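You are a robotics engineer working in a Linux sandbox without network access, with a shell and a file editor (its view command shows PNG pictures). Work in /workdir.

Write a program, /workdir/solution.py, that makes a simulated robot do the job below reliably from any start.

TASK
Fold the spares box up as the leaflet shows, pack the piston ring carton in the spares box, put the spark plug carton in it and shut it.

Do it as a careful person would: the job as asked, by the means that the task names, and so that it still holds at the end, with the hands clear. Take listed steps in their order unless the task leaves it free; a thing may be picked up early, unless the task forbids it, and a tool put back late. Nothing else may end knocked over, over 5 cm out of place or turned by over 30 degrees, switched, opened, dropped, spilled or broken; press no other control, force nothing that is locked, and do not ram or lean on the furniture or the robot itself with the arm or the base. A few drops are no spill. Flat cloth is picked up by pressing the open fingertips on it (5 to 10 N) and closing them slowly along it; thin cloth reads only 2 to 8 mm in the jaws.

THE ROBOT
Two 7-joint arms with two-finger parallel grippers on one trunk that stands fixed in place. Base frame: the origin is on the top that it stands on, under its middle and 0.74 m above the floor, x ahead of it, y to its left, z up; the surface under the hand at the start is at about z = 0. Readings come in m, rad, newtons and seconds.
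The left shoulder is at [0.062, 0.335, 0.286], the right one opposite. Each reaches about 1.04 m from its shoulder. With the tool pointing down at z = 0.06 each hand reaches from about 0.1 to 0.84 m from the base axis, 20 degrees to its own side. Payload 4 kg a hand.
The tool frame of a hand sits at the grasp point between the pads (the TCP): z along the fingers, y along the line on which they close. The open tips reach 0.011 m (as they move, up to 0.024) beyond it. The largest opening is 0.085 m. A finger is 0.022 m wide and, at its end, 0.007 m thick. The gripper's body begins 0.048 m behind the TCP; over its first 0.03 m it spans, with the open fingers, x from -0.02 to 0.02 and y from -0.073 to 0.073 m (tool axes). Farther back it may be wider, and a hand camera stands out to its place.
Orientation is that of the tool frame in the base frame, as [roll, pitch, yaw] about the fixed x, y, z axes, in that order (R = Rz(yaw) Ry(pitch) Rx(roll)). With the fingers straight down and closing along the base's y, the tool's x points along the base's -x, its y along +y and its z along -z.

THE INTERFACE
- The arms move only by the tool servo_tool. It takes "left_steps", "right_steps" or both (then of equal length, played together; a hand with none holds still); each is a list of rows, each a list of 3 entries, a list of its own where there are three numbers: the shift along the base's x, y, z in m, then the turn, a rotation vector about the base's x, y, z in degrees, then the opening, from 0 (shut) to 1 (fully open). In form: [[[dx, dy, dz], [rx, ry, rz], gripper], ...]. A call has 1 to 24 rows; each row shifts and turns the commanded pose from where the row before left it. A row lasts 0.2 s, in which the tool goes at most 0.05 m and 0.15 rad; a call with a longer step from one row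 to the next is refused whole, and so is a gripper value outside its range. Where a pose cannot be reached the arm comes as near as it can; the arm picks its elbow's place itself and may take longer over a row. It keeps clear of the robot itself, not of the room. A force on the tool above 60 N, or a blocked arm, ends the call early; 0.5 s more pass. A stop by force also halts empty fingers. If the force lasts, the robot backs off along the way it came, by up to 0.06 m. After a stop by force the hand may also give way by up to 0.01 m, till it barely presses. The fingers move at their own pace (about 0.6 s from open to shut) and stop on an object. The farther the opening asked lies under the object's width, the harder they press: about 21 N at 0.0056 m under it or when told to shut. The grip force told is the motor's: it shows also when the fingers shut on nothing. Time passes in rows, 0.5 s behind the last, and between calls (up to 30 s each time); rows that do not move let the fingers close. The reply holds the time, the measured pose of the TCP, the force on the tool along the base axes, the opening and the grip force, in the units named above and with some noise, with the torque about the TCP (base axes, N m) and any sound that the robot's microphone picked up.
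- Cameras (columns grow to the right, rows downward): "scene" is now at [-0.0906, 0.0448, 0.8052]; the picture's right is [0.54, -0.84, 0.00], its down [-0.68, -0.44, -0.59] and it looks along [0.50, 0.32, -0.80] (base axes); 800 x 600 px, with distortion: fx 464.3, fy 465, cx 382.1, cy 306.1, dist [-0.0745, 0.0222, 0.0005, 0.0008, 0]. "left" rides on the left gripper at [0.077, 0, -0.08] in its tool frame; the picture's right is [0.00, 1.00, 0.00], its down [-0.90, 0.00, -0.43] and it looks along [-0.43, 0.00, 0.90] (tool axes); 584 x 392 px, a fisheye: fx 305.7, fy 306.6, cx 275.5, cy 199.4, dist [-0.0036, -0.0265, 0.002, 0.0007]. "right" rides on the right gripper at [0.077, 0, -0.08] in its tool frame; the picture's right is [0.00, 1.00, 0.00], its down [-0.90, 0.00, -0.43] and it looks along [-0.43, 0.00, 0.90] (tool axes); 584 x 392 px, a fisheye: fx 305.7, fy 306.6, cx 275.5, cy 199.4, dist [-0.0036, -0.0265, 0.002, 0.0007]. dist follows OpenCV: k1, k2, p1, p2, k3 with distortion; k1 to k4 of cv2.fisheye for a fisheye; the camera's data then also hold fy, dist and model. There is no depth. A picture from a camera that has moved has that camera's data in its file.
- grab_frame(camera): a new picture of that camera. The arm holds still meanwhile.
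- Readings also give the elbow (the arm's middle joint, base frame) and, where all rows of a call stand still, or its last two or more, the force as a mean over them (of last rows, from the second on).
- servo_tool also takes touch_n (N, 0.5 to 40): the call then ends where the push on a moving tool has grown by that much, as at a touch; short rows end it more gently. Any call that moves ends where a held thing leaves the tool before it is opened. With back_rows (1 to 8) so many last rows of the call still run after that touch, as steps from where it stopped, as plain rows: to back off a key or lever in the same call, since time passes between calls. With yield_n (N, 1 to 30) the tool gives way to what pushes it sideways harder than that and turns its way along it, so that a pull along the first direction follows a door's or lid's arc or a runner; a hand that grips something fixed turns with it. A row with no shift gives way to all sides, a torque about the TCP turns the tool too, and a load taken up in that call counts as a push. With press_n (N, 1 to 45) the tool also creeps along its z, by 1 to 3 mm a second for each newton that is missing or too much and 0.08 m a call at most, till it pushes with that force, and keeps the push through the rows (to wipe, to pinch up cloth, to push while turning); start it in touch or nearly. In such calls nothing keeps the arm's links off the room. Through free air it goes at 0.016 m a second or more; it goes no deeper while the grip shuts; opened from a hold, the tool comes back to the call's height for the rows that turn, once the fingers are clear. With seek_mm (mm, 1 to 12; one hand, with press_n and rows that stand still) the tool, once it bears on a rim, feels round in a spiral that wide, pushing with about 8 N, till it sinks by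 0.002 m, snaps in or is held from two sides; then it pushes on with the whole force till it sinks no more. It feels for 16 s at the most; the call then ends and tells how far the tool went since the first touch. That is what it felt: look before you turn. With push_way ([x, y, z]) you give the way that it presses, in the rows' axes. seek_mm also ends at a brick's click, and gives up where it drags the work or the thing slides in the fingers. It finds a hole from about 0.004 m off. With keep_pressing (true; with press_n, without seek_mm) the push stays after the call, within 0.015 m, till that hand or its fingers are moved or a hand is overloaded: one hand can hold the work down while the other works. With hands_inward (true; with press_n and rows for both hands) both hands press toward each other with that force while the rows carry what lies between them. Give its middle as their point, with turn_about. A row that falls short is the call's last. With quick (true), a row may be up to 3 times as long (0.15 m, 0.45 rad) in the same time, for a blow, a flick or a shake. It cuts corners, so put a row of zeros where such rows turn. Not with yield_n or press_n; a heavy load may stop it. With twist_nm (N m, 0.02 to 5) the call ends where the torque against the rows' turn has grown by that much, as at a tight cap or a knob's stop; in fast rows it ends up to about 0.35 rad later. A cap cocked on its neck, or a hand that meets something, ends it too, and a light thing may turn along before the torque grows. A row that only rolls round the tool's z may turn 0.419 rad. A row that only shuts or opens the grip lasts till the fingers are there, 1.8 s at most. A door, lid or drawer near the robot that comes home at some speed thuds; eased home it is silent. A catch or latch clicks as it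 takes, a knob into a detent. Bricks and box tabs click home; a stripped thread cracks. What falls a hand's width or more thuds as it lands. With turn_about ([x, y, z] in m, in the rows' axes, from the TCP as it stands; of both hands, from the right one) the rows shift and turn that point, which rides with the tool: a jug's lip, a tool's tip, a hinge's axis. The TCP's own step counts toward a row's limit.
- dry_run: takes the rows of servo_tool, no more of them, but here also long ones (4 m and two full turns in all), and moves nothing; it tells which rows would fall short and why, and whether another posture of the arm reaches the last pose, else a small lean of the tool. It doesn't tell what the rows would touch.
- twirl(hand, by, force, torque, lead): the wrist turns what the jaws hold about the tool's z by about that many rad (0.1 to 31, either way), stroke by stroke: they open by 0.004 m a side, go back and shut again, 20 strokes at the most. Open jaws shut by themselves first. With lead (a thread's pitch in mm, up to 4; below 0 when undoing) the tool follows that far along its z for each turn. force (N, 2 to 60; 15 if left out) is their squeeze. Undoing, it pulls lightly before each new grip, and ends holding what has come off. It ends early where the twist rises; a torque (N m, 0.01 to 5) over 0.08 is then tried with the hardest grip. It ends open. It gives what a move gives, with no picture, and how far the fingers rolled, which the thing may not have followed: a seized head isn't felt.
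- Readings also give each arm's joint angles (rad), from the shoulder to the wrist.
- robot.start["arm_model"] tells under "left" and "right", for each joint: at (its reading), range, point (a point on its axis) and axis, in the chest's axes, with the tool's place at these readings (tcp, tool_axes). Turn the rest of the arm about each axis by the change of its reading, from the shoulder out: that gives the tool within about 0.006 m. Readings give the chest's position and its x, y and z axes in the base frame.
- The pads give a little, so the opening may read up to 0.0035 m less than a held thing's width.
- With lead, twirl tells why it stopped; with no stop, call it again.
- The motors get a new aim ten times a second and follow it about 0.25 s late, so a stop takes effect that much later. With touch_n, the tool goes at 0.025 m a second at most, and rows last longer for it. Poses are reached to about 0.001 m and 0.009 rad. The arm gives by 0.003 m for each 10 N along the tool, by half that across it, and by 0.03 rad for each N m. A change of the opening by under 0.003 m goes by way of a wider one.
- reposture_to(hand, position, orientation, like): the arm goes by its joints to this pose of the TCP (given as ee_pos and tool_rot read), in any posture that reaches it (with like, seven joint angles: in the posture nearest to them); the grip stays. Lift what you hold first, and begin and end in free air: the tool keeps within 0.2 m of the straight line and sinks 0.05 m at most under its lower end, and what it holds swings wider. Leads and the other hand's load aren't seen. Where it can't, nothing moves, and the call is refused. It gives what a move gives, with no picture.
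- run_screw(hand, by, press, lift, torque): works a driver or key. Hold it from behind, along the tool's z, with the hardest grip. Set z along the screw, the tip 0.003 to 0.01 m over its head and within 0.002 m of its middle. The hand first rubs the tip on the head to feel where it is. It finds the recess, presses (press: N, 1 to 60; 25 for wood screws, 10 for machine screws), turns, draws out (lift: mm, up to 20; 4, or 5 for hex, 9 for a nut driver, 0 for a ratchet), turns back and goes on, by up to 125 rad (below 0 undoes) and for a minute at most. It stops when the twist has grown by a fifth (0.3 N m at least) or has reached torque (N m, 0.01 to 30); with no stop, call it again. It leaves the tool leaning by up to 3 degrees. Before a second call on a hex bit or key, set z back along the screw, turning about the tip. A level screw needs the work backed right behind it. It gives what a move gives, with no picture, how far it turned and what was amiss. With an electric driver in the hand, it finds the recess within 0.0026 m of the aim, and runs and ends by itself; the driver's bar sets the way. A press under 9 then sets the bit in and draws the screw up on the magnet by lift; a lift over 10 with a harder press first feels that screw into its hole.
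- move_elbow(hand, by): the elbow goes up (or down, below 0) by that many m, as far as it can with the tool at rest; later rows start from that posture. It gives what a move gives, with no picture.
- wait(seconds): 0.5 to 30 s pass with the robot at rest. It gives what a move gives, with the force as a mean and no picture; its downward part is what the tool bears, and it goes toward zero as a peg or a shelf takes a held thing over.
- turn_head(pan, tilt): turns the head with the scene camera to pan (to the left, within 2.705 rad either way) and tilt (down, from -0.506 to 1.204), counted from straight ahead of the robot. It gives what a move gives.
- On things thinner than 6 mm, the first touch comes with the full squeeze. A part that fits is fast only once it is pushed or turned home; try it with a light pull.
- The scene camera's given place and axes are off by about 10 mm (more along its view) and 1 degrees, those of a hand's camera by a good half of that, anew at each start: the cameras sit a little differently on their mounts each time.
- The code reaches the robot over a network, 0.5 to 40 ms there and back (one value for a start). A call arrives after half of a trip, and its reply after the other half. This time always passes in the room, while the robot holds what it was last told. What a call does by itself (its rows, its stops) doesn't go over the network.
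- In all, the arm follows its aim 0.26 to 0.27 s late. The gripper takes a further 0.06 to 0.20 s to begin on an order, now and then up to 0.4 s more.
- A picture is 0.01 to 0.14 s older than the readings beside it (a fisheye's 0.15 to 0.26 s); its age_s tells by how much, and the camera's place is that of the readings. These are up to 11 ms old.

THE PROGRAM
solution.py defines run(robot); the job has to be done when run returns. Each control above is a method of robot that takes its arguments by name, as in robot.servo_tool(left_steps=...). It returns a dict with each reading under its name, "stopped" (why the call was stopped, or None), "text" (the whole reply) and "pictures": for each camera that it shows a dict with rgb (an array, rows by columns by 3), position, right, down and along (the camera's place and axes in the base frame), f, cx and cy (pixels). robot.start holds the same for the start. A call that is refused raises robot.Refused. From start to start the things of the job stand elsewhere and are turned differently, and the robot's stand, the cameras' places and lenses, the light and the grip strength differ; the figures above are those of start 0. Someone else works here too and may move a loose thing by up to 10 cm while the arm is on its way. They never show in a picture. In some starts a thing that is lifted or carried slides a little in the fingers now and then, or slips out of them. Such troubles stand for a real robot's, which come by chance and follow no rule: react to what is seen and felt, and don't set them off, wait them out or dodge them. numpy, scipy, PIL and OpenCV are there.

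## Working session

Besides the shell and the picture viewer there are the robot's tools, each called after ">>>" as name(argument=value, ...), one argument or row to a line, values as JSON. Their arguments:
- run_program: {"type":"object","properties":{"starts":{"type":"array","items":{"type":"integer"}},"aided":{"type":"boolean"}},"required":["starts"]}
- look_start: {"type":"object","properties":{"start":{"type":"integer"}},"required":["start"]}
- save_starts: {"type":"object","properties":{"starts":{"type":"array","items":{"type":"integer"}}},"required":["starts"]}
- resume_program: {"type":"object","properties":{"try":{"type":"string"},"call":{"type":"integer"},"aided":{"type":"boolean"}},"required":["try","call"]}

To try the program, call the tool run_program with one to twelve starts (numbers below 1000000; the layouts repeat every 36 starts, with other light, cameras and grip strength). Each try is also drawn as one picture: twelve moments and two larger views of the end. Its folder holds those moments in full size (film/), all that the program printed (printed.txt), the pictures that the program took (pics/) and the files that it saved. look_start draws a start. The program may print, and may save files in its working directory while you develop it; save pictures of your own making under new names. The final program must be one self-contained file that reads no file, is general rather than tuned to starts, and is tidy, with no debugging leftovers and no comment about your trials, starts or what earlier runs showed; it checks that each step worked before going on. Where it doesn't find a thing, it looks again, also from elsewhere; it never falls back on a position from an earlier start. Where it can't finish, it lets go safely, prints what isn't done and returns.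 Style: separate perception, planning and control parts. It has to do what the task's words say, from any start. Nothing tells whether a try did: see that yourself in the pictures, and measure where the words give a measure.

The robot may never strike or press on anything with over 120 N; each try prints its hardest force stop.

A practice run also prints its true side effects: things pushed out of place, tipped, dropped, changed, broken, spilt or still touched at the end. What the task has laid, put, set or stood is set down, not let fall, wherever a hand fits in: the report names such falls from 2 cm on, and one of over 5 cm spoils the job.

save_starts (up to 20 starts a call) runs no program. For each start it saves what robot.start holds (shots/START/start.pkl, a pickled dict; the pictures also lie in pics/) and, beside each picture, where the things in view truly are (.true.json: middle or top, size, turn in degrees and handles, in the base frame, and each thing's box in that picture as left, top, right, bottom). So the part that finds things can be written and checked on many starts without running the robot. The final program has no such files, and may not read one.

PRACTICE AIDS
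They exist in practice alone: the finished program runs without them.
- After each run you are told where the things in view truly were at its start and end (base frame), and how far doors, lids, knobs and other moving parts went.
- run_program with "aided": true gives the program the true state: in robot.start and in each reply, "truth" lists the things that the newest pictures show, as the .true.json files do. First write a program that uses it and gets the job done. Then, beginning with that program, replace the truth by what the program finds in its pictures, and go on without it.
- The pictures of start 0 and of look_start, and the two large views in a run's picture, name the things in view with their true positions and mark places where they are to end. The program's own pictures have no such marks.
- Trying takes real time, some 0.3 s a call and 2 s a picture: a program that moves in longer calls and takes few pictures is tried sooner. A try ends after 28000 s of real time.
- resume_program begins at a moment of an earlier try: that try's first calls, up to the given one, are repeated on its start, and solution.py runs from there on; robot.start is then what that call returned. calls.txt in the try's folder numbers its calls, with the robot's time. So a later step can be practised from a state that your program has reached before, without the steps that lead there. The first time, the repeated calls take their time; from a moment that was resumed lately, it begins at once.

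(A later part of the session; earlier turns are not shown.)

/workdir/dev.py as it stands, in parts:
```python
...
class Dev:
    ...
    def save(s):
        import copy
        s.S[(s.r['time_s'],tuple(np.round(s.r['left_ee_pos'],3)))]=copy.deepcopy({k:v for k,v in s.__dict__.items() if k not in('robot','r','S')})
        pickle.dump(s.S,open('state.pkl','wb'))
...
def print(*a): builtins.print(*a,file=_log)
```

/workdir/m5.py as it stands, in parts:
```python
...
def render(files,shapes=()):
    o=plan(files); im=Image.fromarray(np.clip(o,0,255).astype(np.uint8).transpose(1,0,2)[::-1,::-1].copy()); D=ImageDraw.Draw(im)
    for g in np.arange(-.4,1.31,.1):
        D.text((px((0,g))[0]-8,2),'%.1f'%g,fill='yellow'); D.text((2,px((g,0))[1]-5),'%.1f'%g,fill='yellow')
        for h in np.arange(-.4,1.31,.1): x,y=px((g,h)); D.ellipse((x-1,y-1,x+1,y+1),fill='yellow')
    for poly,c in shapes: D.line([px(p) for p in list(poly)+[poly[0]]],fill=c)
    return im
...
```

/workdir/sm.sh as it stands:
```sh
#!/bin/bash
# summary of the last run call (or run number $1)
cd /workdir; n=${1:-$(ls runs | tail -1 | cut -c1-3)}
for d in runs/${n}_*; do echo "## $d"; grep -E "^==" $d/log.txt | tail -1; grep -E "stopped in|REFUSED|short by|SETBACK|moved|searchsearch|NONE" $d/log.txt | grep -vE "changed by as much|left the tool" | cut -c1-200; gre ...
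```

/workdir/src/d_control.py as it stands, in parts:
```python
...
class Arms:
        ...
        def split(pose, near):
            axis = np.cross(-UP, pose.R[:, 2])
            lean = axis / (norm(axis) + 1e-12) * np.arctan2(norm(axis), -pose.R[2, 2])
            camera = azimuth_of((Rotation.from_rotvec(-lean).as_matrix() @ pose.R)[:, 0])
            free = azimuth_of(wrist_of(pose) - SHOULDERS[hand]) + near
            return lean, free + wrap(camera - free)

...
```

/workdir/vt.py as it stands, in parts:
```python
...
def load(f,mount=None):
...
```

>>> run_program(
  starts=[4,40,76,112],
  aided=true,
)

```text
start 4: the program ran to its end; ended at 1216 s after 510 calls; force stops 0; side effects: none; picture: runs/066_start4/film.png
truly, at the start (base frame, m): spares box middle [0.061, -0.174, 0.002], turned 179.0 degrees; piston ring carton middle [0.118, 0.08, 0.009], turned 126.0 degrees; spares box inside top [0.061, -0.176, 0.003], turned 179.0 degrees; spark plug carton middle [0.044, 0.241, 0.011], turned -25.0 degrees; idle screw middle [0.433, -0.502, 0.079], turned to 180.0 degrees (shut 0.0, open 540.0); pilot jet middle [0.445, -0.465, 0.083], turned -70.0 degrees; throttle lever middle [0.42, -0.493, 0.047], turned to -0.0 degrees (shut 0.0, open 75.0); choke knob middle [0.398, -0.468, 0.054], slid to 0.0 (shut 0.0, open 0.013); float bowl middle [0.522, -0.646, 0.02], turned -48.0 degrees; fallen leaf middle [0.434, -0.702, 0.001], turned -120.0 degrees; stripped carburettor middle [0.443, -0.458, 0.046], turned -70.0 degrees; float pin middle [0.503, -0.574, 0.001], turned -37.0 degrees; jet needle middle [0.52, -0.539, 0.001], turned -44.0 degrees; fallen leaf middle [0.502, -0.739, 0.001], turned -95.0 degrees; box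 leaflet middle [0.351, 0.041, 0.133], turned -101.0 degrees; big screwdriver middle [0.256, -0.611, 0.013], turned 33.0 degrees
truly, at the end (base frame, m): spares box middle [0.605, 0.315, 0.002], turned 46.0 degrees; spares box inside top [0.604, 0.316, 0.003], turned 46.0 degrees; box leaflet middle [0.364, 0.043, 0.133], turned -100.0 degrees; idle screw middle [0.433, -0.502, 0.079], turned to 180.0 degrees (shut 0.0, open 540.0); stripped carburettor middle [0.443, -0.458, 0.046], turned -70.0 degrees; choke knob middle [0.398, -0.468, 0.054], slid to 0.0 (shut 0.0, open 0.013); twin float middle [0.504, -0.351, 0.009], turned -67.0 degrees; throttle lever middle [0.42, -0.493, 0.047], turned to -0.0 degrees (shut 0.0, open 75.0); diaphragm cover middle [0.564, -0.341, 0.009], turned -80.0 degrees; plunger nut middle [0.478, -0.314, 0.006], turned -125.0 degrees; spares box left lid wing middle [0.545, 0.26, 0.033], turned to 91.8 degrees (shut 90.0, open 0.0); slide spring middle [0.559, -0.288, 0.008], turned 17.0 degrees; spares box left side middle [0.544, 0.253, 0.027], turned to 89.6 degrees (shut 90.0, open 0.0); main jet middle [0.528, -0.269, 0.004], turned 4.0 degrees; printed wrapper middle [0.542, -0.287, 0.0], its own corners [[0.388, -0.261, 0.006], [0.511, -0.44, 0.0], [0.696, -0.313, 0.004], [0.573, -0.134, 0.007]], 100% lying open; fallen leaf middle [0.623, -0.337, 0.002], turned -115.0 degrees
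truly, parts that move: idle screw turns from 0 (shut) to 540 (open) degrees: 180 at the start, 180 to 180 on the way, 180 at the end; throttle lever turns from 0 (shut) to 75 (open) degrees: -0 at the start, -0 to -0 on the way, -0 at the end; choke knob slides from 0 (shut) to 13 (open) mm: 0 at the start, 0 to 0 on the way, 0 at the end; spares box left front ear turns from 90 (shut) to 0 (open) degrees: -0 at the start, -26.4 to 166.9 on the way, 89.6 at the end; spares box left back ear turns from 90 (shut) to 0 (open) degrees: 0 at the start, -26.4 to 170.7 on the way, 89.4 at the end; spares box left side turns from 90 (shut) to 0 (open) degrees: -0 at the start, -0 to 145.7 on the way, 89.6 at the end; spares box left lid wing turns from 90 (shut) to 0 (open) degrees: 0 at the start, 0 to 156.4 on the way, 91.8 at the end; spares box back wall turns from 90 (shut) to 0 (open) degrees: -0 at the start, -0.1 to 90.5 on the way, 87.5 at the end

start 40: the program ran to its end; ended at 101 s after 54 calls; force stops 0; side effects: none; picture: runs/066_start40/film.png
truly, at the start (base frame, m): spares box middle [0.061, -0.174, 0.002], turned 179.0 degrees; piston ring carton middle [0.118, 0.08, 0.009], turned 126.0 degrees; spares box inside top [0.061, -0.176, 0.003], turned 179.0 degrees; spark plug carton middle [0.044, 0.241, 0.011], turned -25.0 degrees; idle screw middle [0.433, -0.502, 0.079], turned to 180.0 degrees (shut 0.0, open 540.0); pilot jet middle [0.445, -0.465, 0.083], turned -70.0 degrees; throttle lever middle [0.42, -0.493, 0.047], turned to -0.0 degrees (shut 0.0, open 75.0); choke knob middle [0.398, -0.468, 0.054], slid to 0.0 (shut 0.0, open 0.013); float bowl middle [0.522, -0.646, 0.02], turned -48.0 degrees; stripped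 carburettor middle [0.443, -0.458, 0.046], turned -70.0 degrees; fallen leaf middle [0.434, -0.702, 0.001], turned -120.0 degrees; jet needle middle [0.52, -0.539, 0.001], turned -44.0 degrees; fallen leaf middle [0.502, -0.738, 0.001], turned -95.0 degrees; box leaflet middle [0.351, 0.041, 0.133], turned -101.0 degrees; short screwdriver middle [0.615, -0.563, 0.01], turned -90.0 degrees; big screwdriver middle [0.257, -0.611, 0.013], turned 33.0 degrees
truly, at the end (base frame, m): spares box middle [0.061, -0.174, 0.002], turned 179.0 degrees; piston ring carton middle [0.118, 0.08, 0.009], turned 126.0 degrees; spares box inside top [0.061, -0.176, 0.003], turned 179.0 degrees; spark plug carton middle [0.044, 0.241, 0.011], turned -25.0 degrees; idle screw middle [0.433, -0.502, 0.079], turned to 180.0 degrees (shut 0.0, open 540.0); stripped carburettor middle [0.443, -0.458, 0.046], turned -70.0 degrees; choke knob middle [0.398, -0.468, 0.054], slid to 0.0 (shut 0.0, open 0.013); twin float middle [0.504, -0.351, 0.009], turned -67.0 degrees; throttle lever middle [0.42, -0.493, 0.047], turned to -0.0 degrees (shut 0.0, open 75.0); diaphragm cover middle [0.564, -0.34, 0.009], turned -80.0 degrees; plunger nut middle [0.478, -0.314, 0.006], turned -125.0 degrees; slide spring middle [0.559, -0.288, 0.008], turned 17.0 degrees; main jet middle [0.528, -0.269, 0.004], turned 4.0 degrees; printed wrapper middle [0.542, -0.287, 0.0], its own corners [[0.388, -0.261, 0.006], [0.511, -0.44, 0.0], [0.696, -0.313, 0.004], [0.573, -0.134, 0.007]], 100% lying open; fallen leaf middle [0.623, -0.337, 0.002], turned -115.0 degrees; cable bracket middle [0.605, -0.298, 0.006], turned 10.0 degrees
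truly, parts that move: idle screw turns from 0 (shut) to 540 (open) degrees: 180 at the start, 180 to 180 on the way, 180 at the end; throttle lever turns from 0 (shut) to 75 (open) degrees: -0 at the start, -0 to -0 on the way, -0 at the end; choke knob slides from 0 (shut) to 13 (open) mm: 0 at the start, 0 to 0 on the way, 0 at the end

start 76: the program ran to its end; ended at 1097 s after 459 calls; force stops 0; side effects: leaf was pushed out of place; picture: runs/066_start76/film.png
truly, at the start (base frame, m): spares box middle [0.061, -0.174, 0.002], turned 179.0 degrees; piston ring carton middle [0.118, 0.08, 0.009], turned 126.0 degrees; spares box inside top [0.061, -0.176, 0.003], turned 179.0 degrees; spark plug carton middle [0.044, 0.241, 0.011], turned -25.0 degrees; idle screw middle [0.433, -0.502, 0.079], turned to 180.0 degrees (shut 0.0, open 540.0); box leaflet middle [0.351, 0.041, 0.133], turned -101.0 degrees; pilot jet middle [0.445, -0.465, 0.083], turned -70.0 degrees; throttle lever middle [0.42, -0.493, 0.047], turned to -0.0 degrees (shut 0.0, open 75.0); choke knob middle [0.398, -0.468, 0.054], slid to 0.0 (shut 0.0, open 0.013); stripped carburettor middle [0.443, -0.458, 0.046], turned -70.0 degrees; float bowl middle [0.522, -0.646, 0.02], turned -48.0 degrees; fallen leaf middle [0.434, -0.702, 0.001], turned -120.0 degrees; float pin middle [0.503, -0.574, 0.001], turned -37.0 degrees; throttle slide middle [0.622, -0.238, 0.018], turned -108.0 degrees; jet needle middle [0.52, -0.539, 0.001], turned -44.0 degrees; fallen leaf middle [0.502, -0.738, 0.001], turned -95.0 degrees
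truly, at the end (base frame, m): spares box middle [0.589, 0.3, 0.002], turned 45.0 degrees; spares box inside top [0.588, 0.302, 0.003], turned 45.0 degrees; box leaflet middle [0.348, 0.026, 0.133], turned -102.0 degrees; idle screw middle [0.433, -0.502, 0.079], turned to 180.0 degrees (shut 0.0, open 540.0); stripped carburettor middle [0.443, -0.458, 0.046], turned -70.0 degrees; choke knob middle [0.398, -0.468, 0.054], slid to 0.0 (shut 0.0, open 0.013); twin float middle [0.504, -0.351, 0.009], turned -67.0 degrees; throttle lever middle [0.42, -0.493, 0.047], turned to -0.0 degrees (shut 0.0, open 75.0); diaphragm cover middle [0.564, -0.34, 0.009], turned -80.0 degrees; plunger nut middle [0.478, -0.314, 0.006], turned -125.0 degrees; slide spring middle [0.559, -0.288, 0.008], turned 17.0 degrees; spares box left lid wing middle [0.528, 0.246, 0.033], turned to 90.8 degrees (shut 90.0, open 0.0); spares box left side middle [0.528, 0.239, 0.027], turned to 89.5 degrees (shut 90.0, open 0.0); main jet middle [0.528, -0.269, 0.004], turned 4.0 degrees; printed wrapper middle [0.542, -0.287, 0.0], its own corners [[0.388, -0.261, 0.006], [0.511, -0.44, 0.0], [0.696, -0.313, 0.004], [0.573, -0.134, 0.007]], 100% lying open; fallen leaf middle [0.623, -0.337, 0.002], turned -115.0 degrees
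truly, parts that move: idle screw turns from 0 (shut) to 540 (open) degrees: 180 at the start, 180 to 180 on the way, 180 at the end; throttle lever turns from 0 (shut) to 75 (open) degrees: -0 at the start, -0 to -0 on the way, -0 at the end; choke knob slides from 0 (shut) to 13 (open) mm: 0 at the start, 0 to 0 on the way, 0 at the end; spares box left front ear turns from 90 (shut) to 0 (open) degrees: -0 at the start, -24.8 to 166.6 on the way, 89.6 at the end; spares box left side turns from 90 (shut) to 0 (open) degrees: -0 at the start, -0 to 145.1 on the way, 89.5 at the end; spares box left back ear turns from 90 (shut) to 0 (open) degrees: 0 at the start, -24.8 to 167.4 on the way, 89.4 at the end; spares box left lid wing turns from 90 (shut) to 0 (open) degrees: 0 at the start, 0 to 155 on the way, 90.8 at the end; spares box back wall turns from 90 (shut) to 0 (open) degrees: -0 at the start, -0.3 to 90.5 on the way, 87.5 at the end

start 112: the program ran to its end; ended at 1117 s after 467 calls; force stops 0; side effects: none; picture: runs/066_start112/film.png
truly, at the start (base frame, m): spares box middle [0.061, -0.174, 0.002], turned 179.0 degrees; piston ring carton middle [0.118, 0.08, 0.009], turned 126.0 degrees; spares box inside top [0.061, -0.176, 0.003], turned 179.0 degrees; spark plug carton middle [0.044, 0.241, 0.011], turned -25.0 degrees; idle screw middle [0.433, -0.502, 0.079], turned to 180.0 degrees (shut 0.0, open 540.0); pilot jet middle [0.445, -0.465, 0.083], turned -70.0 degrees; box leaflet middle [0.351, 0.041, 0.133], turned -101.0 degrees; float bowl middle [0.522, -0.646, 0.02], turned -48.0 degrees; throttle lever middle [0.42, -0.493, 0.047], turned to -0.0 degrees (shut 0.0, open 75.0); float pin middle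 [0.503, -0.574, 0.001], turned -37.0 degrees; stripped carburettor middle [0.443, -0.458, 0.046], turned -70.0 degrees; choke knob middle [0.398, -0.468, 0.054], slid to 0.0 (shut 0.0, open 0.013); jet needle middle [0.52, -0.539, 0.001], turned -44.0 degrees; short screwdriver middle [0.615, -0.563, 0.01], turned -90.0 degrees; fallen leaf middle [0.434, -0.702, 0.001], turned -120.0 degrees; fallen leaf middle [0.502, -0.739, 0.001], turned -95.0 degrees
truly, at the end (base frame, m): spares box middle [0.595, 0.307, 0.002], turned 45.0 degrees; spares box inside top [0.594, 0.308, 0.003], turned 45.0 degrees; box leaflet middle [0.356, 0.036, 0.133], turned -100.0 degrees; idle screw middle [0.433, -0.502, 0.079], turned to 180.0 degrees (shut 0.0, open 540.0); stripped carburettor middle [0.443, -0.458, 0.046], turned -70.0 degrees; choke knob middle [0.398, -0.468, 0.054], slid to 0.0 (shut 0.0, open 0.013); twin float middle [0.504, -0.351, 0.009], turned -67.0 degrees; throttle lever middle [0.42, -0.493, 0.047], turned to -0.0 degrees (shut 0.0, open 75.0); diaphragm cover middle [0.564, -0.341, 0.009], turned -80.0 degrees; plunger nut middle [0.478, -0.314, 0.006], turned -125.0 degrees; spares box left lid wing middle [0.535, 0.252, 0.033], turned to 90.7 degrees (shut 90.0, open 0.0); spares box left side middle [0.534, 0.245, 0.027], turned to 89.7 degrees (shut 90.0, open 0.0); slide spring middle [0.559, -0.288, 0.008], turned 17.0 degrees; main jet middle [0.528, -0.269, 0.004], turned 4.0 degrees; printed wrapper middle [0.542, -0.287, 0.0], its own corners [[0.388, -0.261, 0.006], [0.511, -0.44, 0.0], [0.696, -0.313, 0.004], [0.573, -0.134, 0.007]], 100% lying open; fallen leaf middle [0.623, -0.337, 0.002], turned -115.0 degrees
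truly, parts that move: idle screw turns from 0 (shut) to 540 (open) degrees: 180 at the start, 180 to 180 on the way, 180 at the end; throttle lever turns from 0 (shut) to 75 (open) degrees: -0 at the start, -0 to -0 on the way, -0 at the end; choke knob slides from 0 (shut) to 13 (open) mm: 0 at the start, 0 to 0 on the way, 0 at the end; spares box left front ear turns from 90 (shut) to 0 (open) degrees: -0 at the start, -24.7 to 167.6 on the way, 89.6 at the end; spares box left back ear turns from 90 (shut) to 0 (open) degrees: 0 at the start, -24.7 to 171 on the way, 89.4 at the end; spares box left side turns from 90 (shut) to 0 (open) degrees: -0 at the start, -0 to 145.1 on the way, 89.7 at the end; spares box left lid wing turns from 90 (shut) to 0 (open) degrees: 0 at the start, 0 to 154.9 on the way, 90.7 at the end; spares box back wall turns from 90 (shut) to 0 (open) degrees: -0 at the start, -0.2 to 90.5 on the way, 87.5 at the end
```

```bash
cd /workdir; ./sm.sh | grep -v "moved box leaflet" | cut -c1-170 | grep -v searchsearch; for s in 4 40 76 112; do echo $s; grep "bring_out/nudge" runs/066_start$s/log.txt | awk 'NR%3==2' | cut -d' ' -f4-7 | tr '\n' ';'; echo; done
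```

```text
## runs/066_start112
== tidying up 1047s fw=90 wt=81 iw=98 bw=88 lid=92 fl=87 fs=90 ffe=90 fbe=89 fwi=90 ns=90 nfe=90 nbe=89 nwi=91
   moved spark plug carton [0.044 0.242 0.011] [0.098 0.167 0.011] -25.0 tilt 0
   moved spark plug carton [0.098 0.167 0.011] [0.154 0.088 0.011] -25.0 tilt 0
   moved spark plug carton [0.154 0.088 0.011] [0.163 0.075 0.011] -25.0 tilt 0
   moved piston ring carton [0.532 0.243 0.012] [0.613 0.325 0.012] 134.0 tilt 0
   moved spark plug carton [0.486 0.201 0.014] [0.566 0.283 0.014] -45.0 tilt 0
## runs/066_start4
== tidying up 1063s fw=90 wt=81 iw=98 bw=88 lid=92 fl=87 fs=89 ffe=90 fbe=89 fwi=88 ns=90 nfe=90 nbe=89 nwi=92
   moved spark plug carton [0.044 0.242 0.011] [0.099 0.167 0.011] -25.0 tilt 0
   moved spark plug carton [0.099 0.167 0.011] [0.153 0.09  0.011] -25.0 tilt 0
   moved spark plug carton [0.153 0.09  0.011] [0.163 0.078 0.011] -25.0 tilt 0
   moved piston ring carton [0.528 0.25  0.012] [0.618 0.339 0.012] 136.0 tilt 0
   moved spark plug carton [0.487 0.202 0.014] [0.576 0.291 0.014] -44.0 tilt 0
## runs/066_start40
== finding the blank 94s 
54 101s hover_over_leaflet/fly l(157,-599,336) w85 box(-21,-21,-1d) left hand out of reach, approached as far as the arm can: row 15 (row 15: joint 4 at its end (1 is at 
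  SETBACK the left hand was stopped or fell short
FAILED finding the blank over_leaflet().near(place, 0.025, 8):
    raise Setback(f"the {hand} hand was stopped or fell short")
core.Setback: the left hand was stopped or fell short
## runs/066_start76
== tidying up 1013s fw=90 wt=81 iw=98 bw=88 lid=92 fl=87 fs=89 ffe=90 fbe=89 fwi=89 ns=90 nfe=90 nbe=89 nwi=91
   moved spark plug carton [0.044 0.242 0.011] [0.094 0.16  0.011] -25.0 tilt 0
   moved spark plug carton [0.094 0.16  0.011] [0.145 0.078 0.011] -25.0 tilt 0
   moved spark plug carton [0.145 0.078 0.011] [0.153 0.065 0.011] -26.0 tilt 0
   moved piston ring carton [0.528 0.245 0.012] [0.603 0.32  0.012] 135.0 tilt 0
   moved spark plug carton [0.483 0.202 0.014] [0.558 0.276 0.014] -45.0 tilt 0
4
l(-1.5,167,2.9) F(-0,-1,2) stopped in;l(-272,-113,75) ;l(-244,-150,76) box(-18,-8,-2d) ;l(-49,150,9.8) F(-1,3,8) box(-10,41,10d) ;l(-329,-6.1,6.0) box(-1,2,0d) stopped in;l(92,165,73) ;l(127,54,74) box(1,6,6d) ;l(-248,105,5.3) F(-3,-0,5) box(-46,26,5d) ;l(-272,118,2.3) box(-2,0,-0d) stopped in;l(-273,119,71) box(-2,0,-1d) ;l(-197,46,71) box(-14,2,11d) ;l(-250,103,2.4) F(-2,-0,4) box(-9,1,9d) ;l(-273,117,2.4) stopped in row;l(90,172,72) ;l(86,148,73) box(-9,-7,3d) ;
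40

76
l(1.8,166,3.0) F(0,-0,2) stopped in;l(-44,172,76) ;l(23,-19,75) box(7,4,7d) ;l(-250,-99,5.1) F(-1,-2,2) box(2,-2,4d) ;l(-90,166,2.7) box(2,-0,1d) stopped in;l(-329,-45,72) ;l(-281,-86,71) box(-2,6,6d) ;l(-252,106,2.4) F(-2,0,6) box(3,2,3d) ;l(-273,117,2.2) stopped in row;l(-272,118,71) ;l(-251,105,72) box(-14,4,11d) ;l(-308,11,2.2) F(-2,-1,2) box(6,0,7d) ;
112
l(0.3,167,3.0) box(1,2,0d) stopped in;l(-46,170,77) ;l(19,-21,76) box(-6,36,9d) ;l(-251,-102,4.9) F(0,-1,2) box(3,-0,-2d) ;l(-90,167,2.8) stopped in row;l(-330,44,74) ;l(-272,-54,74) box(-15,13,5d) ;l(-3.7,147,2.4) F(-1,2,4) box(-13,-5,6d) ;l(-330,44,1.7) box(-0,2,0d) stopped in;l(-333,46,71) box(-0,2,-0d) ;l(-284,21,71) box(4,4,2d) ;l(-250,105,2.3) F(-2,-0,4) box(-13,4,10d) ;
```

```bash
cd /workdir; sed -n '30,80p' runs/066_start40/log.txt | grep -v "moved box" | cut -c1-150 | head -42; python3 - <<'E'
import pickle,glob,numpy as np
for s in (4,76,112):
    seen={}
    for f in sorted(glob.glob(f'/workdir/runs/066_start{s}/v*.pkl')):
        d=pickle.load(open(f,'rb'))
        for t in d['pic'].get('truth',[]) or d['reading'].get('truth',[]):
            if t['name'] in('fallen leaf','pebble') or 'wrapper' in t['name']:
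                k=(t['name'],round(t['centre'][0],2),round(t['centre'][1],2))
                if -0.2<k[2]<0.7: seen.setdefault(k,[]).append((f[-16:-4],t.get('yaw')))
    print(s)
    for k,v in seen.items(): print('  ',k,v[0],v[-1])
E
```

```text
23 42s fly/fly l(761,-614,271) box(-21,-21,-1d) 
24 44s set_leaflet_aside/straighten -0.39 0.70 0.12 0.90 -0.09 1.34 -1.69 like -0.43 0.69 0.00 0.92 0.00 1.53 -1.75 off 1.2 box(-21,-21,-1d) 
25 0s find_blank/set_leaflet_aside v025_left.pkl box(-21,-21,-1d)
26 49s hover_over_leaflet/fly l(404,-468,328) w59 box(-21,-21,-1d) 
27 52s hover_over_leaflet/fly l(248,-406,339) w84 box(-21,-21,-1d) 
28 54s hover_over_leaflet/straighten -0.14 0.67 -0.47 1.18 -0.46 1.74 1.30 like 0.11 0.62 0.00 1.19 0.00 1.33 1.27 off 0.5 box(-21,-21,-1d) 
29 0s move_leaflet/hover_over_leaflet v029_left.pkl box(-21,-21,-1d)
  LEAFLET 0.112 [0.341 0.023] -11 ([0.351, 0.041, 0.133], -11.0, 0)
30 55s move_leaflet/carry_leaflet l(219,-389,307) w83 box(-21,-21,-1d) 
31 59s carry_leaflet/lower l(174,-349,252) w83 box(-21,-21,-1d) 
32 62s carry_leaflet/set_opening l(167,-343,244) w3 box(-21,-21,-1d) 
33 63s move_leaflet/carry_leaflet l(167,-342,313) F(0,-1,-3) w3 box(-21,-21,-1d) 
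34 65s move_leaflet/carry_leaflet l(299,-453,315) F(-1,-1,-3) w3 box(-21,-21,-1d) 
35 68s move_leaflet/carry_leaflet l(428,-554,313) F(0,0,-3) w3 box(-21,-21,-1d) 
36 69s move_leaflet/carry_leaflet l(553,-650,314) w3 box(-21,-21,-1d) 
37 71s move_leaflet/carry_leaflet l(669,-741,314) F(-0,0,-2) w3 box(-21,-21,-1d) 
38 73s move_leaflet/carry_leaflet l(777,-833,313) F(0,1,-3) w3 box(-21,-21,-1d) 
39 77s carry_leaflet/shift l(778,-833,241) F(-0,1,-2) w3 box(-21,-21,-1d) stopped in row 17 (left hand): the force on the tool changed by as much as w
40 79s carry_leaflet/set_opening l(777,-829,244) w60 box(-21,-21,-1d) 
41 80s carry_leaflet/shift l(784,-754,313) w60 box(-21,-21,-1d) 
42 82s hover_over_leaflet/fly l(788,-727,340) w85 box(-21,-21,-1d) 
43 0s move_leaflet/hover_over_leaflet v043_left.pkl box(-21,-21,-1d)
  LEAFLET 0.028 [0.901 0.572] 114 ([0.873, 0.579, 0.133], 115.0, 0)
44 0s sight_leaflet/head_views v044_scene.pkl box(-21,-21,-1d)
  LEAFLET 0.071 [ 0.568 -0.353] -146 ([0.873, 0.579, 0.133], 115.0, 0)
45 85s sight_leaflet/head_views box(-21,-21,-1d) 
46 0s sight_leaflet/head_views v046_scene.pkl box(-21,-21,-1d)
  LEAFLET 0.058 [0.833 0.57 ] -63 ([0.873, 0.579, 0.133], 115.0, 0)
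47 86s sight_leaflet/head_views box(-21,-21,-1d) 
48 0s sight_leaflet/head_views v048_scene.pkl box(-21,-21,-1d)
  LEAFLET 0.069 [ 0.561 -0.355] -141 ([0.873, 0.579, 0.133], 115.0, 0)
49 89s sight_leaflet/head_views box(-21,-21,-1d) 
50 0s sight_leaflet/head_views v050_scene.pkl box(-21,-21,-1d)
  LEAFLET 0.022 [-0.38   0.566] -174 ([0.873, 0.579, 0.133], 115.0, 0)
51 91s sight_leaflet/head_views box(-21,-21,-1d) 
52 0s sight_leaflet/head_views v052_scene.pkl box(-21,-21,-1d)
  LEAFLET 0.071 [ 0.569 -0.353] -146 ([0.873, 0.579, 0.133], 115.0, 0)
53 97s hover_over_leaflet/fly l(398,-648,337) w85 box(-21,-21,-1d) 
54 101s hover_over_leaflet/fly l(157,-599,336) w85 box(-21,-21,-1d) left hand out of reach, approached as far as the arm can: row 15 (row 15: joint 4 
  SETBACK the left hand was stopped or fell short
FAILED finding the blank over_leaflet().near(place, 0.025, 8):
       ~~~~~~~~~~~~~~~~~~~~~~~~~~~~~^^
4
   ('pebble', 0.8, 0.41) ('t4/v017_left', -90.0) ('t4/v017_left', -90.0)
   ('fallen leaf', 0.83, 0.43) ('t4/v017_left', -94.0) ('t4/v017_left', -94.0)
   ('fallen leaf', 0.84, -0.02) ('t4/v051_left', -31.0) ('t4/v442_left', -31.0)
   ('pebble', 0.16, 0.3) ('t4/v053_left', -40.0) ('t4/v455_left', -40.0)
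   ('sweet wrapper', 0.18, 0.31) ('t4/v053_left', None) ('t4/v455_left', None)
   ('pebble', 0.64, -0.12) ('t4/v184_left', 61.0) ('t4/v184_left', 61.0)
76
   ('pebble', 0.8, 0.41) ('76/v019_left', -90.0) ('76/v019_left', -90.0)
   ('fallen leaf', 0.83, 0.43) ('76/v019_left', -94.0) ('76/v019_left', -94.0)
   ('fallen leaf', 0.84, -0.02) ('76/v053_left', -31.0) ('76/v392_left', -31.0)
   ('pebble', 0.16, 0.3) ('76/v055_left', -40.0) ('76/v404_left', -40.0)
   ('sweet wrapper', 0.18, 0.31) ('76/v055_left', None) ('76/v404_left', None)
   ('pebble', 0.64, -0.12) ('76/v169_left', 61.0) ('76/v169_left', 61.0)
   ('pebble', 0.99, -0.04) ('76/v376_left', 12.0) ('76/v376_left', 12.0)
112
   ('pebble', 0.8, 0.41) ('12/v021_left', -90.0) ('12/v021_left', -90.0)
   ('fallen leaf', 0.83, 0.43) ('12/v021_left', -94.0) ('12/v021_left', -94.0)
   ('fallen leaf', 0.84, -0.02) ('12/v055_left', -31.0) ('12/v398_left', -31.0)
   ('pebble', 0.16, 0.3) ('12/v057_left', -40.0) ('12/v412_left', -40.0)
   ('sweet wrapper', 0.18, 0.31) ('12/v057_left', None) ('12/v412_left', None)
   ('pebble', 0.64, -0.12) ('12/v169_left', 61.0) ('12/v169_left', 61.0)
   ('pebble', 0.99, -0.04) ('12/v374_left', 12.0) ('12/v374_left', 12.0)
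```

```bash
cd /workdir && grep -E "LEAFLET|moved box leaflet" runs/066_start76/log.txt | sed -n '9,40p' | cut -c1-130; cat > t26.py <<'E'
from vt import *
ims=[]
for r in ('76','40'):
    fs=[f for f in sorted(glob.glob(f'runs/066_start{r}/v*_left.pkl')) if 'hover_over_leaflet' in pickle.load(open(f,'rb'))['stack']]
    print(fs)
    fs=[f for f in fs if pickle.load(open(f,'rb'))['pic']['position'][0]>0.6]
    for f in fs: ims.append(pickle.load(open(f,'rb'))['pic']['rgb'])
ims=ims[:3]+[np.array(Image.open(sorted(glob.glob('runs/066_start76/film/*'))[-1]).convert('RGB').resize((584,392)))]
Image.fromarray(np.vstack([np.hstack(ims[:2]),np.hstack(ims[2:4])])).save('v/a.png')
E
python3 t26.py; ls runs/066_start76/film
```

```text
   moved box leaflet [0.348 0.041 0.134] [0.347 0.041 0.204] -101.0 tilt 1
   moved box leaflet [0.347 0.041 0.204] [0.458 0.153 0.204] -76.0 tilt 0
   moved box leaflet [0.458 0.153 0.204] [0.572 0.261 0.204] -50.0 tilt 0
   moved box leaflet [0.572 0.261 0.204] [0.683 0.372 0.205] -25.0 tilt 0
   moved box leaflet [0.683 0.372 0.205] [0.797 0.477 0.204] 0.0 tilt 0
   moved box leaflet [0.797 0.477 0.204] [0.912 0.585 0.203] 25.0 tilt 0
   moved box leaflet [0.912 0.585 0.203] [0.912 0.585 0.133] 25.0 tilt 0
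  LEAFLET 0.077 [0.919 0.582] 117 ([0.912, 0.585, 0.133], 115.0, 0)
  LEAFLET 0.089 [0.909 0.582] 115 ([0.912, 0.585, 0.133], 115.0, 0)
   moved box leaflet [0.912 0.584 0.133] [0.912 0.585 0.201] 25.0 tilt 0
   moved box leaflet [0.912 0.585 0.201] [0.8   0.472 0.201] 0.0 tilt 0
   moved box leaflet [0.8   0.472 0.201] [0.687 0.36  0.202] -25.0 tilt 0
   moved box leaflet [0.687 0.36  0.202] [0.576 0.248 0.203] -51.0 tilt 0
   moved box leaflet [0.576 0.248 0.203] [0.46  0.135 0.202] -76.0 tilt 0
   moved box leaflet [0.46  0.135 0.202] [0.349 0.025 0.202] -102.0 tilt 0
   moved box leaflet [0.349 0.025 0.202] [0.348 0.025 0.133] -102.0 tilt 0
  LEAFLET 0.099 [0.345 0.025] -11 ([0.348, 0.026, 0.133], -12.0, 0)
['runs/066_start76/v015_left.pkl', 'runs/066_start76/v017_left.pkl', 'runs/066_start76/v027_left.pkl', 'runs/066_start76/v041_left.pkl', 'runs/066_start76/v444_left.pkl', 'runs/066_start76/v459_left.pkl']
['runs/066_start40/v016_left.pkl', 'runs/066_start40/v019_left.pkl', 'runs/066_start40/v029_left.pkl', 'runs/066_start40/v043_left.pkl']
00_0s.png
01_10s.png
02_62s.png
03_105s.png
04_157s.png
05_228s.png
06_368s.png
07_520s.png
08_646s.png
09_759s.png
10_937s.png
11_1097s.png
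```

View /workdir/v/a.png

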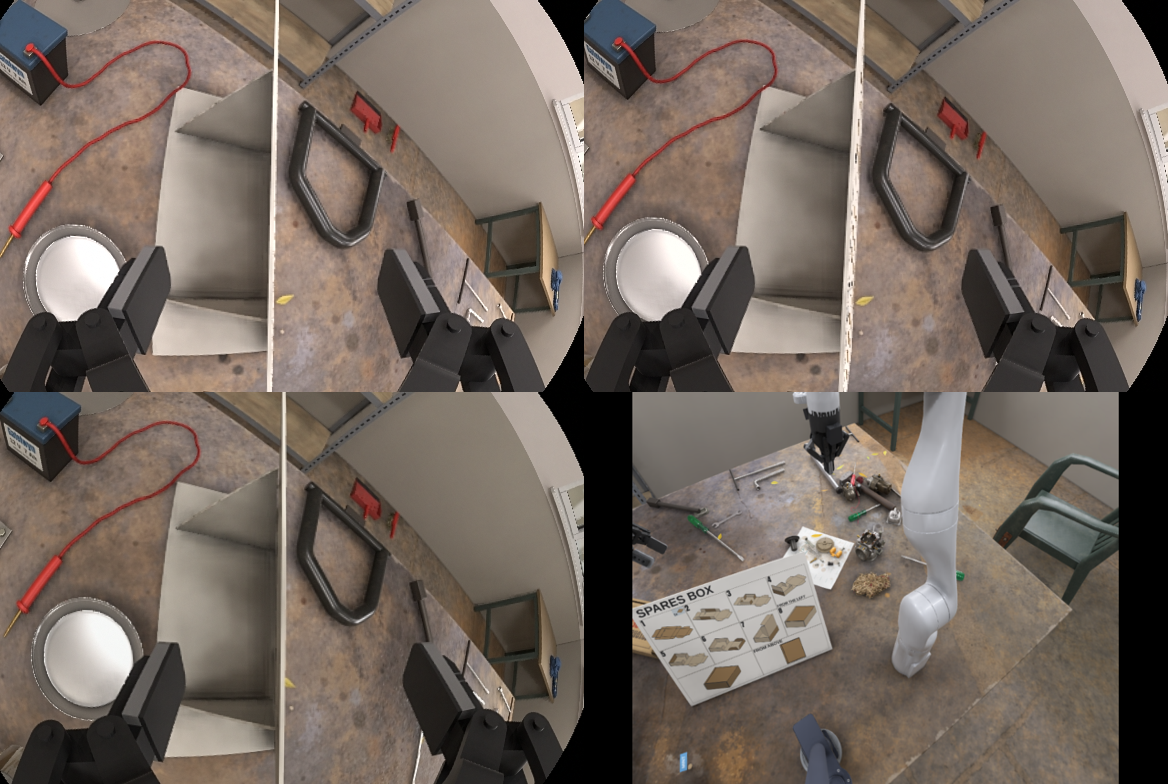

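```bash
cd /workdir && ls runs/066_start76 | grep -v "^v[0-9]"; python3 - <<'E'
import pickle,glob,numpy as np
for s in (76,4):
    seen={}
    for f in sorted(glob.glob(f'/workdir/runs/066_start{s}/v*.pkl')):
        d=pickle.load(open(f,'rb'))
        for t in d['reading'].get('truth',[]):
            if 'leaf' in t['name'] and 'leaflet' not in t['name']:
                k=(round(t['centre'][0],2),round(t['centre'][1],2),t.get('yaw'))
                seen.setdefault(k,[]).append(f[-14:-4])
    print(s)
    for k,v in seen.items(): print('  ',k,v[0],v[-1])
E
cat > t27.py <<'E'
from vt import *
import m5
fs=sorted(glob.glob('runs/066_start76/v*.pkl'))
a=m5.render([f for f in fs if int(f.split('/v')[1][:3]) in (55,53,19,23)]+fs[:1]); 
late=[f for f in fs if int(f.split('/v')[1][:3])>385 and 'left' in f]
print([ (f[-13:-9],pickle.load(open(f,'rb'))['stack'][-1]) for f in late])
b=m5.render(late[::-1])
Image.fromarray(np.hstack([np.array(a)[100:,:650],np.array(b)[100:,:650]])).save('v/m.png')
E
python3 t27.py
```

```text
calls.txt
film
film.png
log.txt
pics
printed.txt
q.txt
solution.py
stages.pkl
76
   (0.43, -0.7, -120.0) v001_scene v010_scene
   (0.5, -0.74, -95.0) v001_scene v010_scene
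   (0.62, -0.34, -115.0) /v015_left /v444_left
   (0.83, 0.43, -94.0) /v019_left /v019_left
   (0.84, -0.02, -31.0) /v053_left /v392_left
4
   (0.43, -0.7, -120.0) v001_scene v010_scene
   (0.5, -0.74, -95.0) v001_scene v010_scene
   (0.83, 0.43, -94.0) /v017_left /v017_left
   (0.84, -0.02, -31.0) /v051_left /v442_left
[('v386', 'inspect'), ('v388', 'hover_over'), ('v390', 'look_over_table'), ('v392', 'look_over_table'), ('v394', 'find_cartons'), ('v404', 'hover_over'), ('v409', 'confirm'), ('v414', 'inspect'), ('v434', 'inspect'), ('v440', 'inspect'), ('v444', 'hover_over_leaflet'), ('v459', 'hover_over_leaflet')]
```

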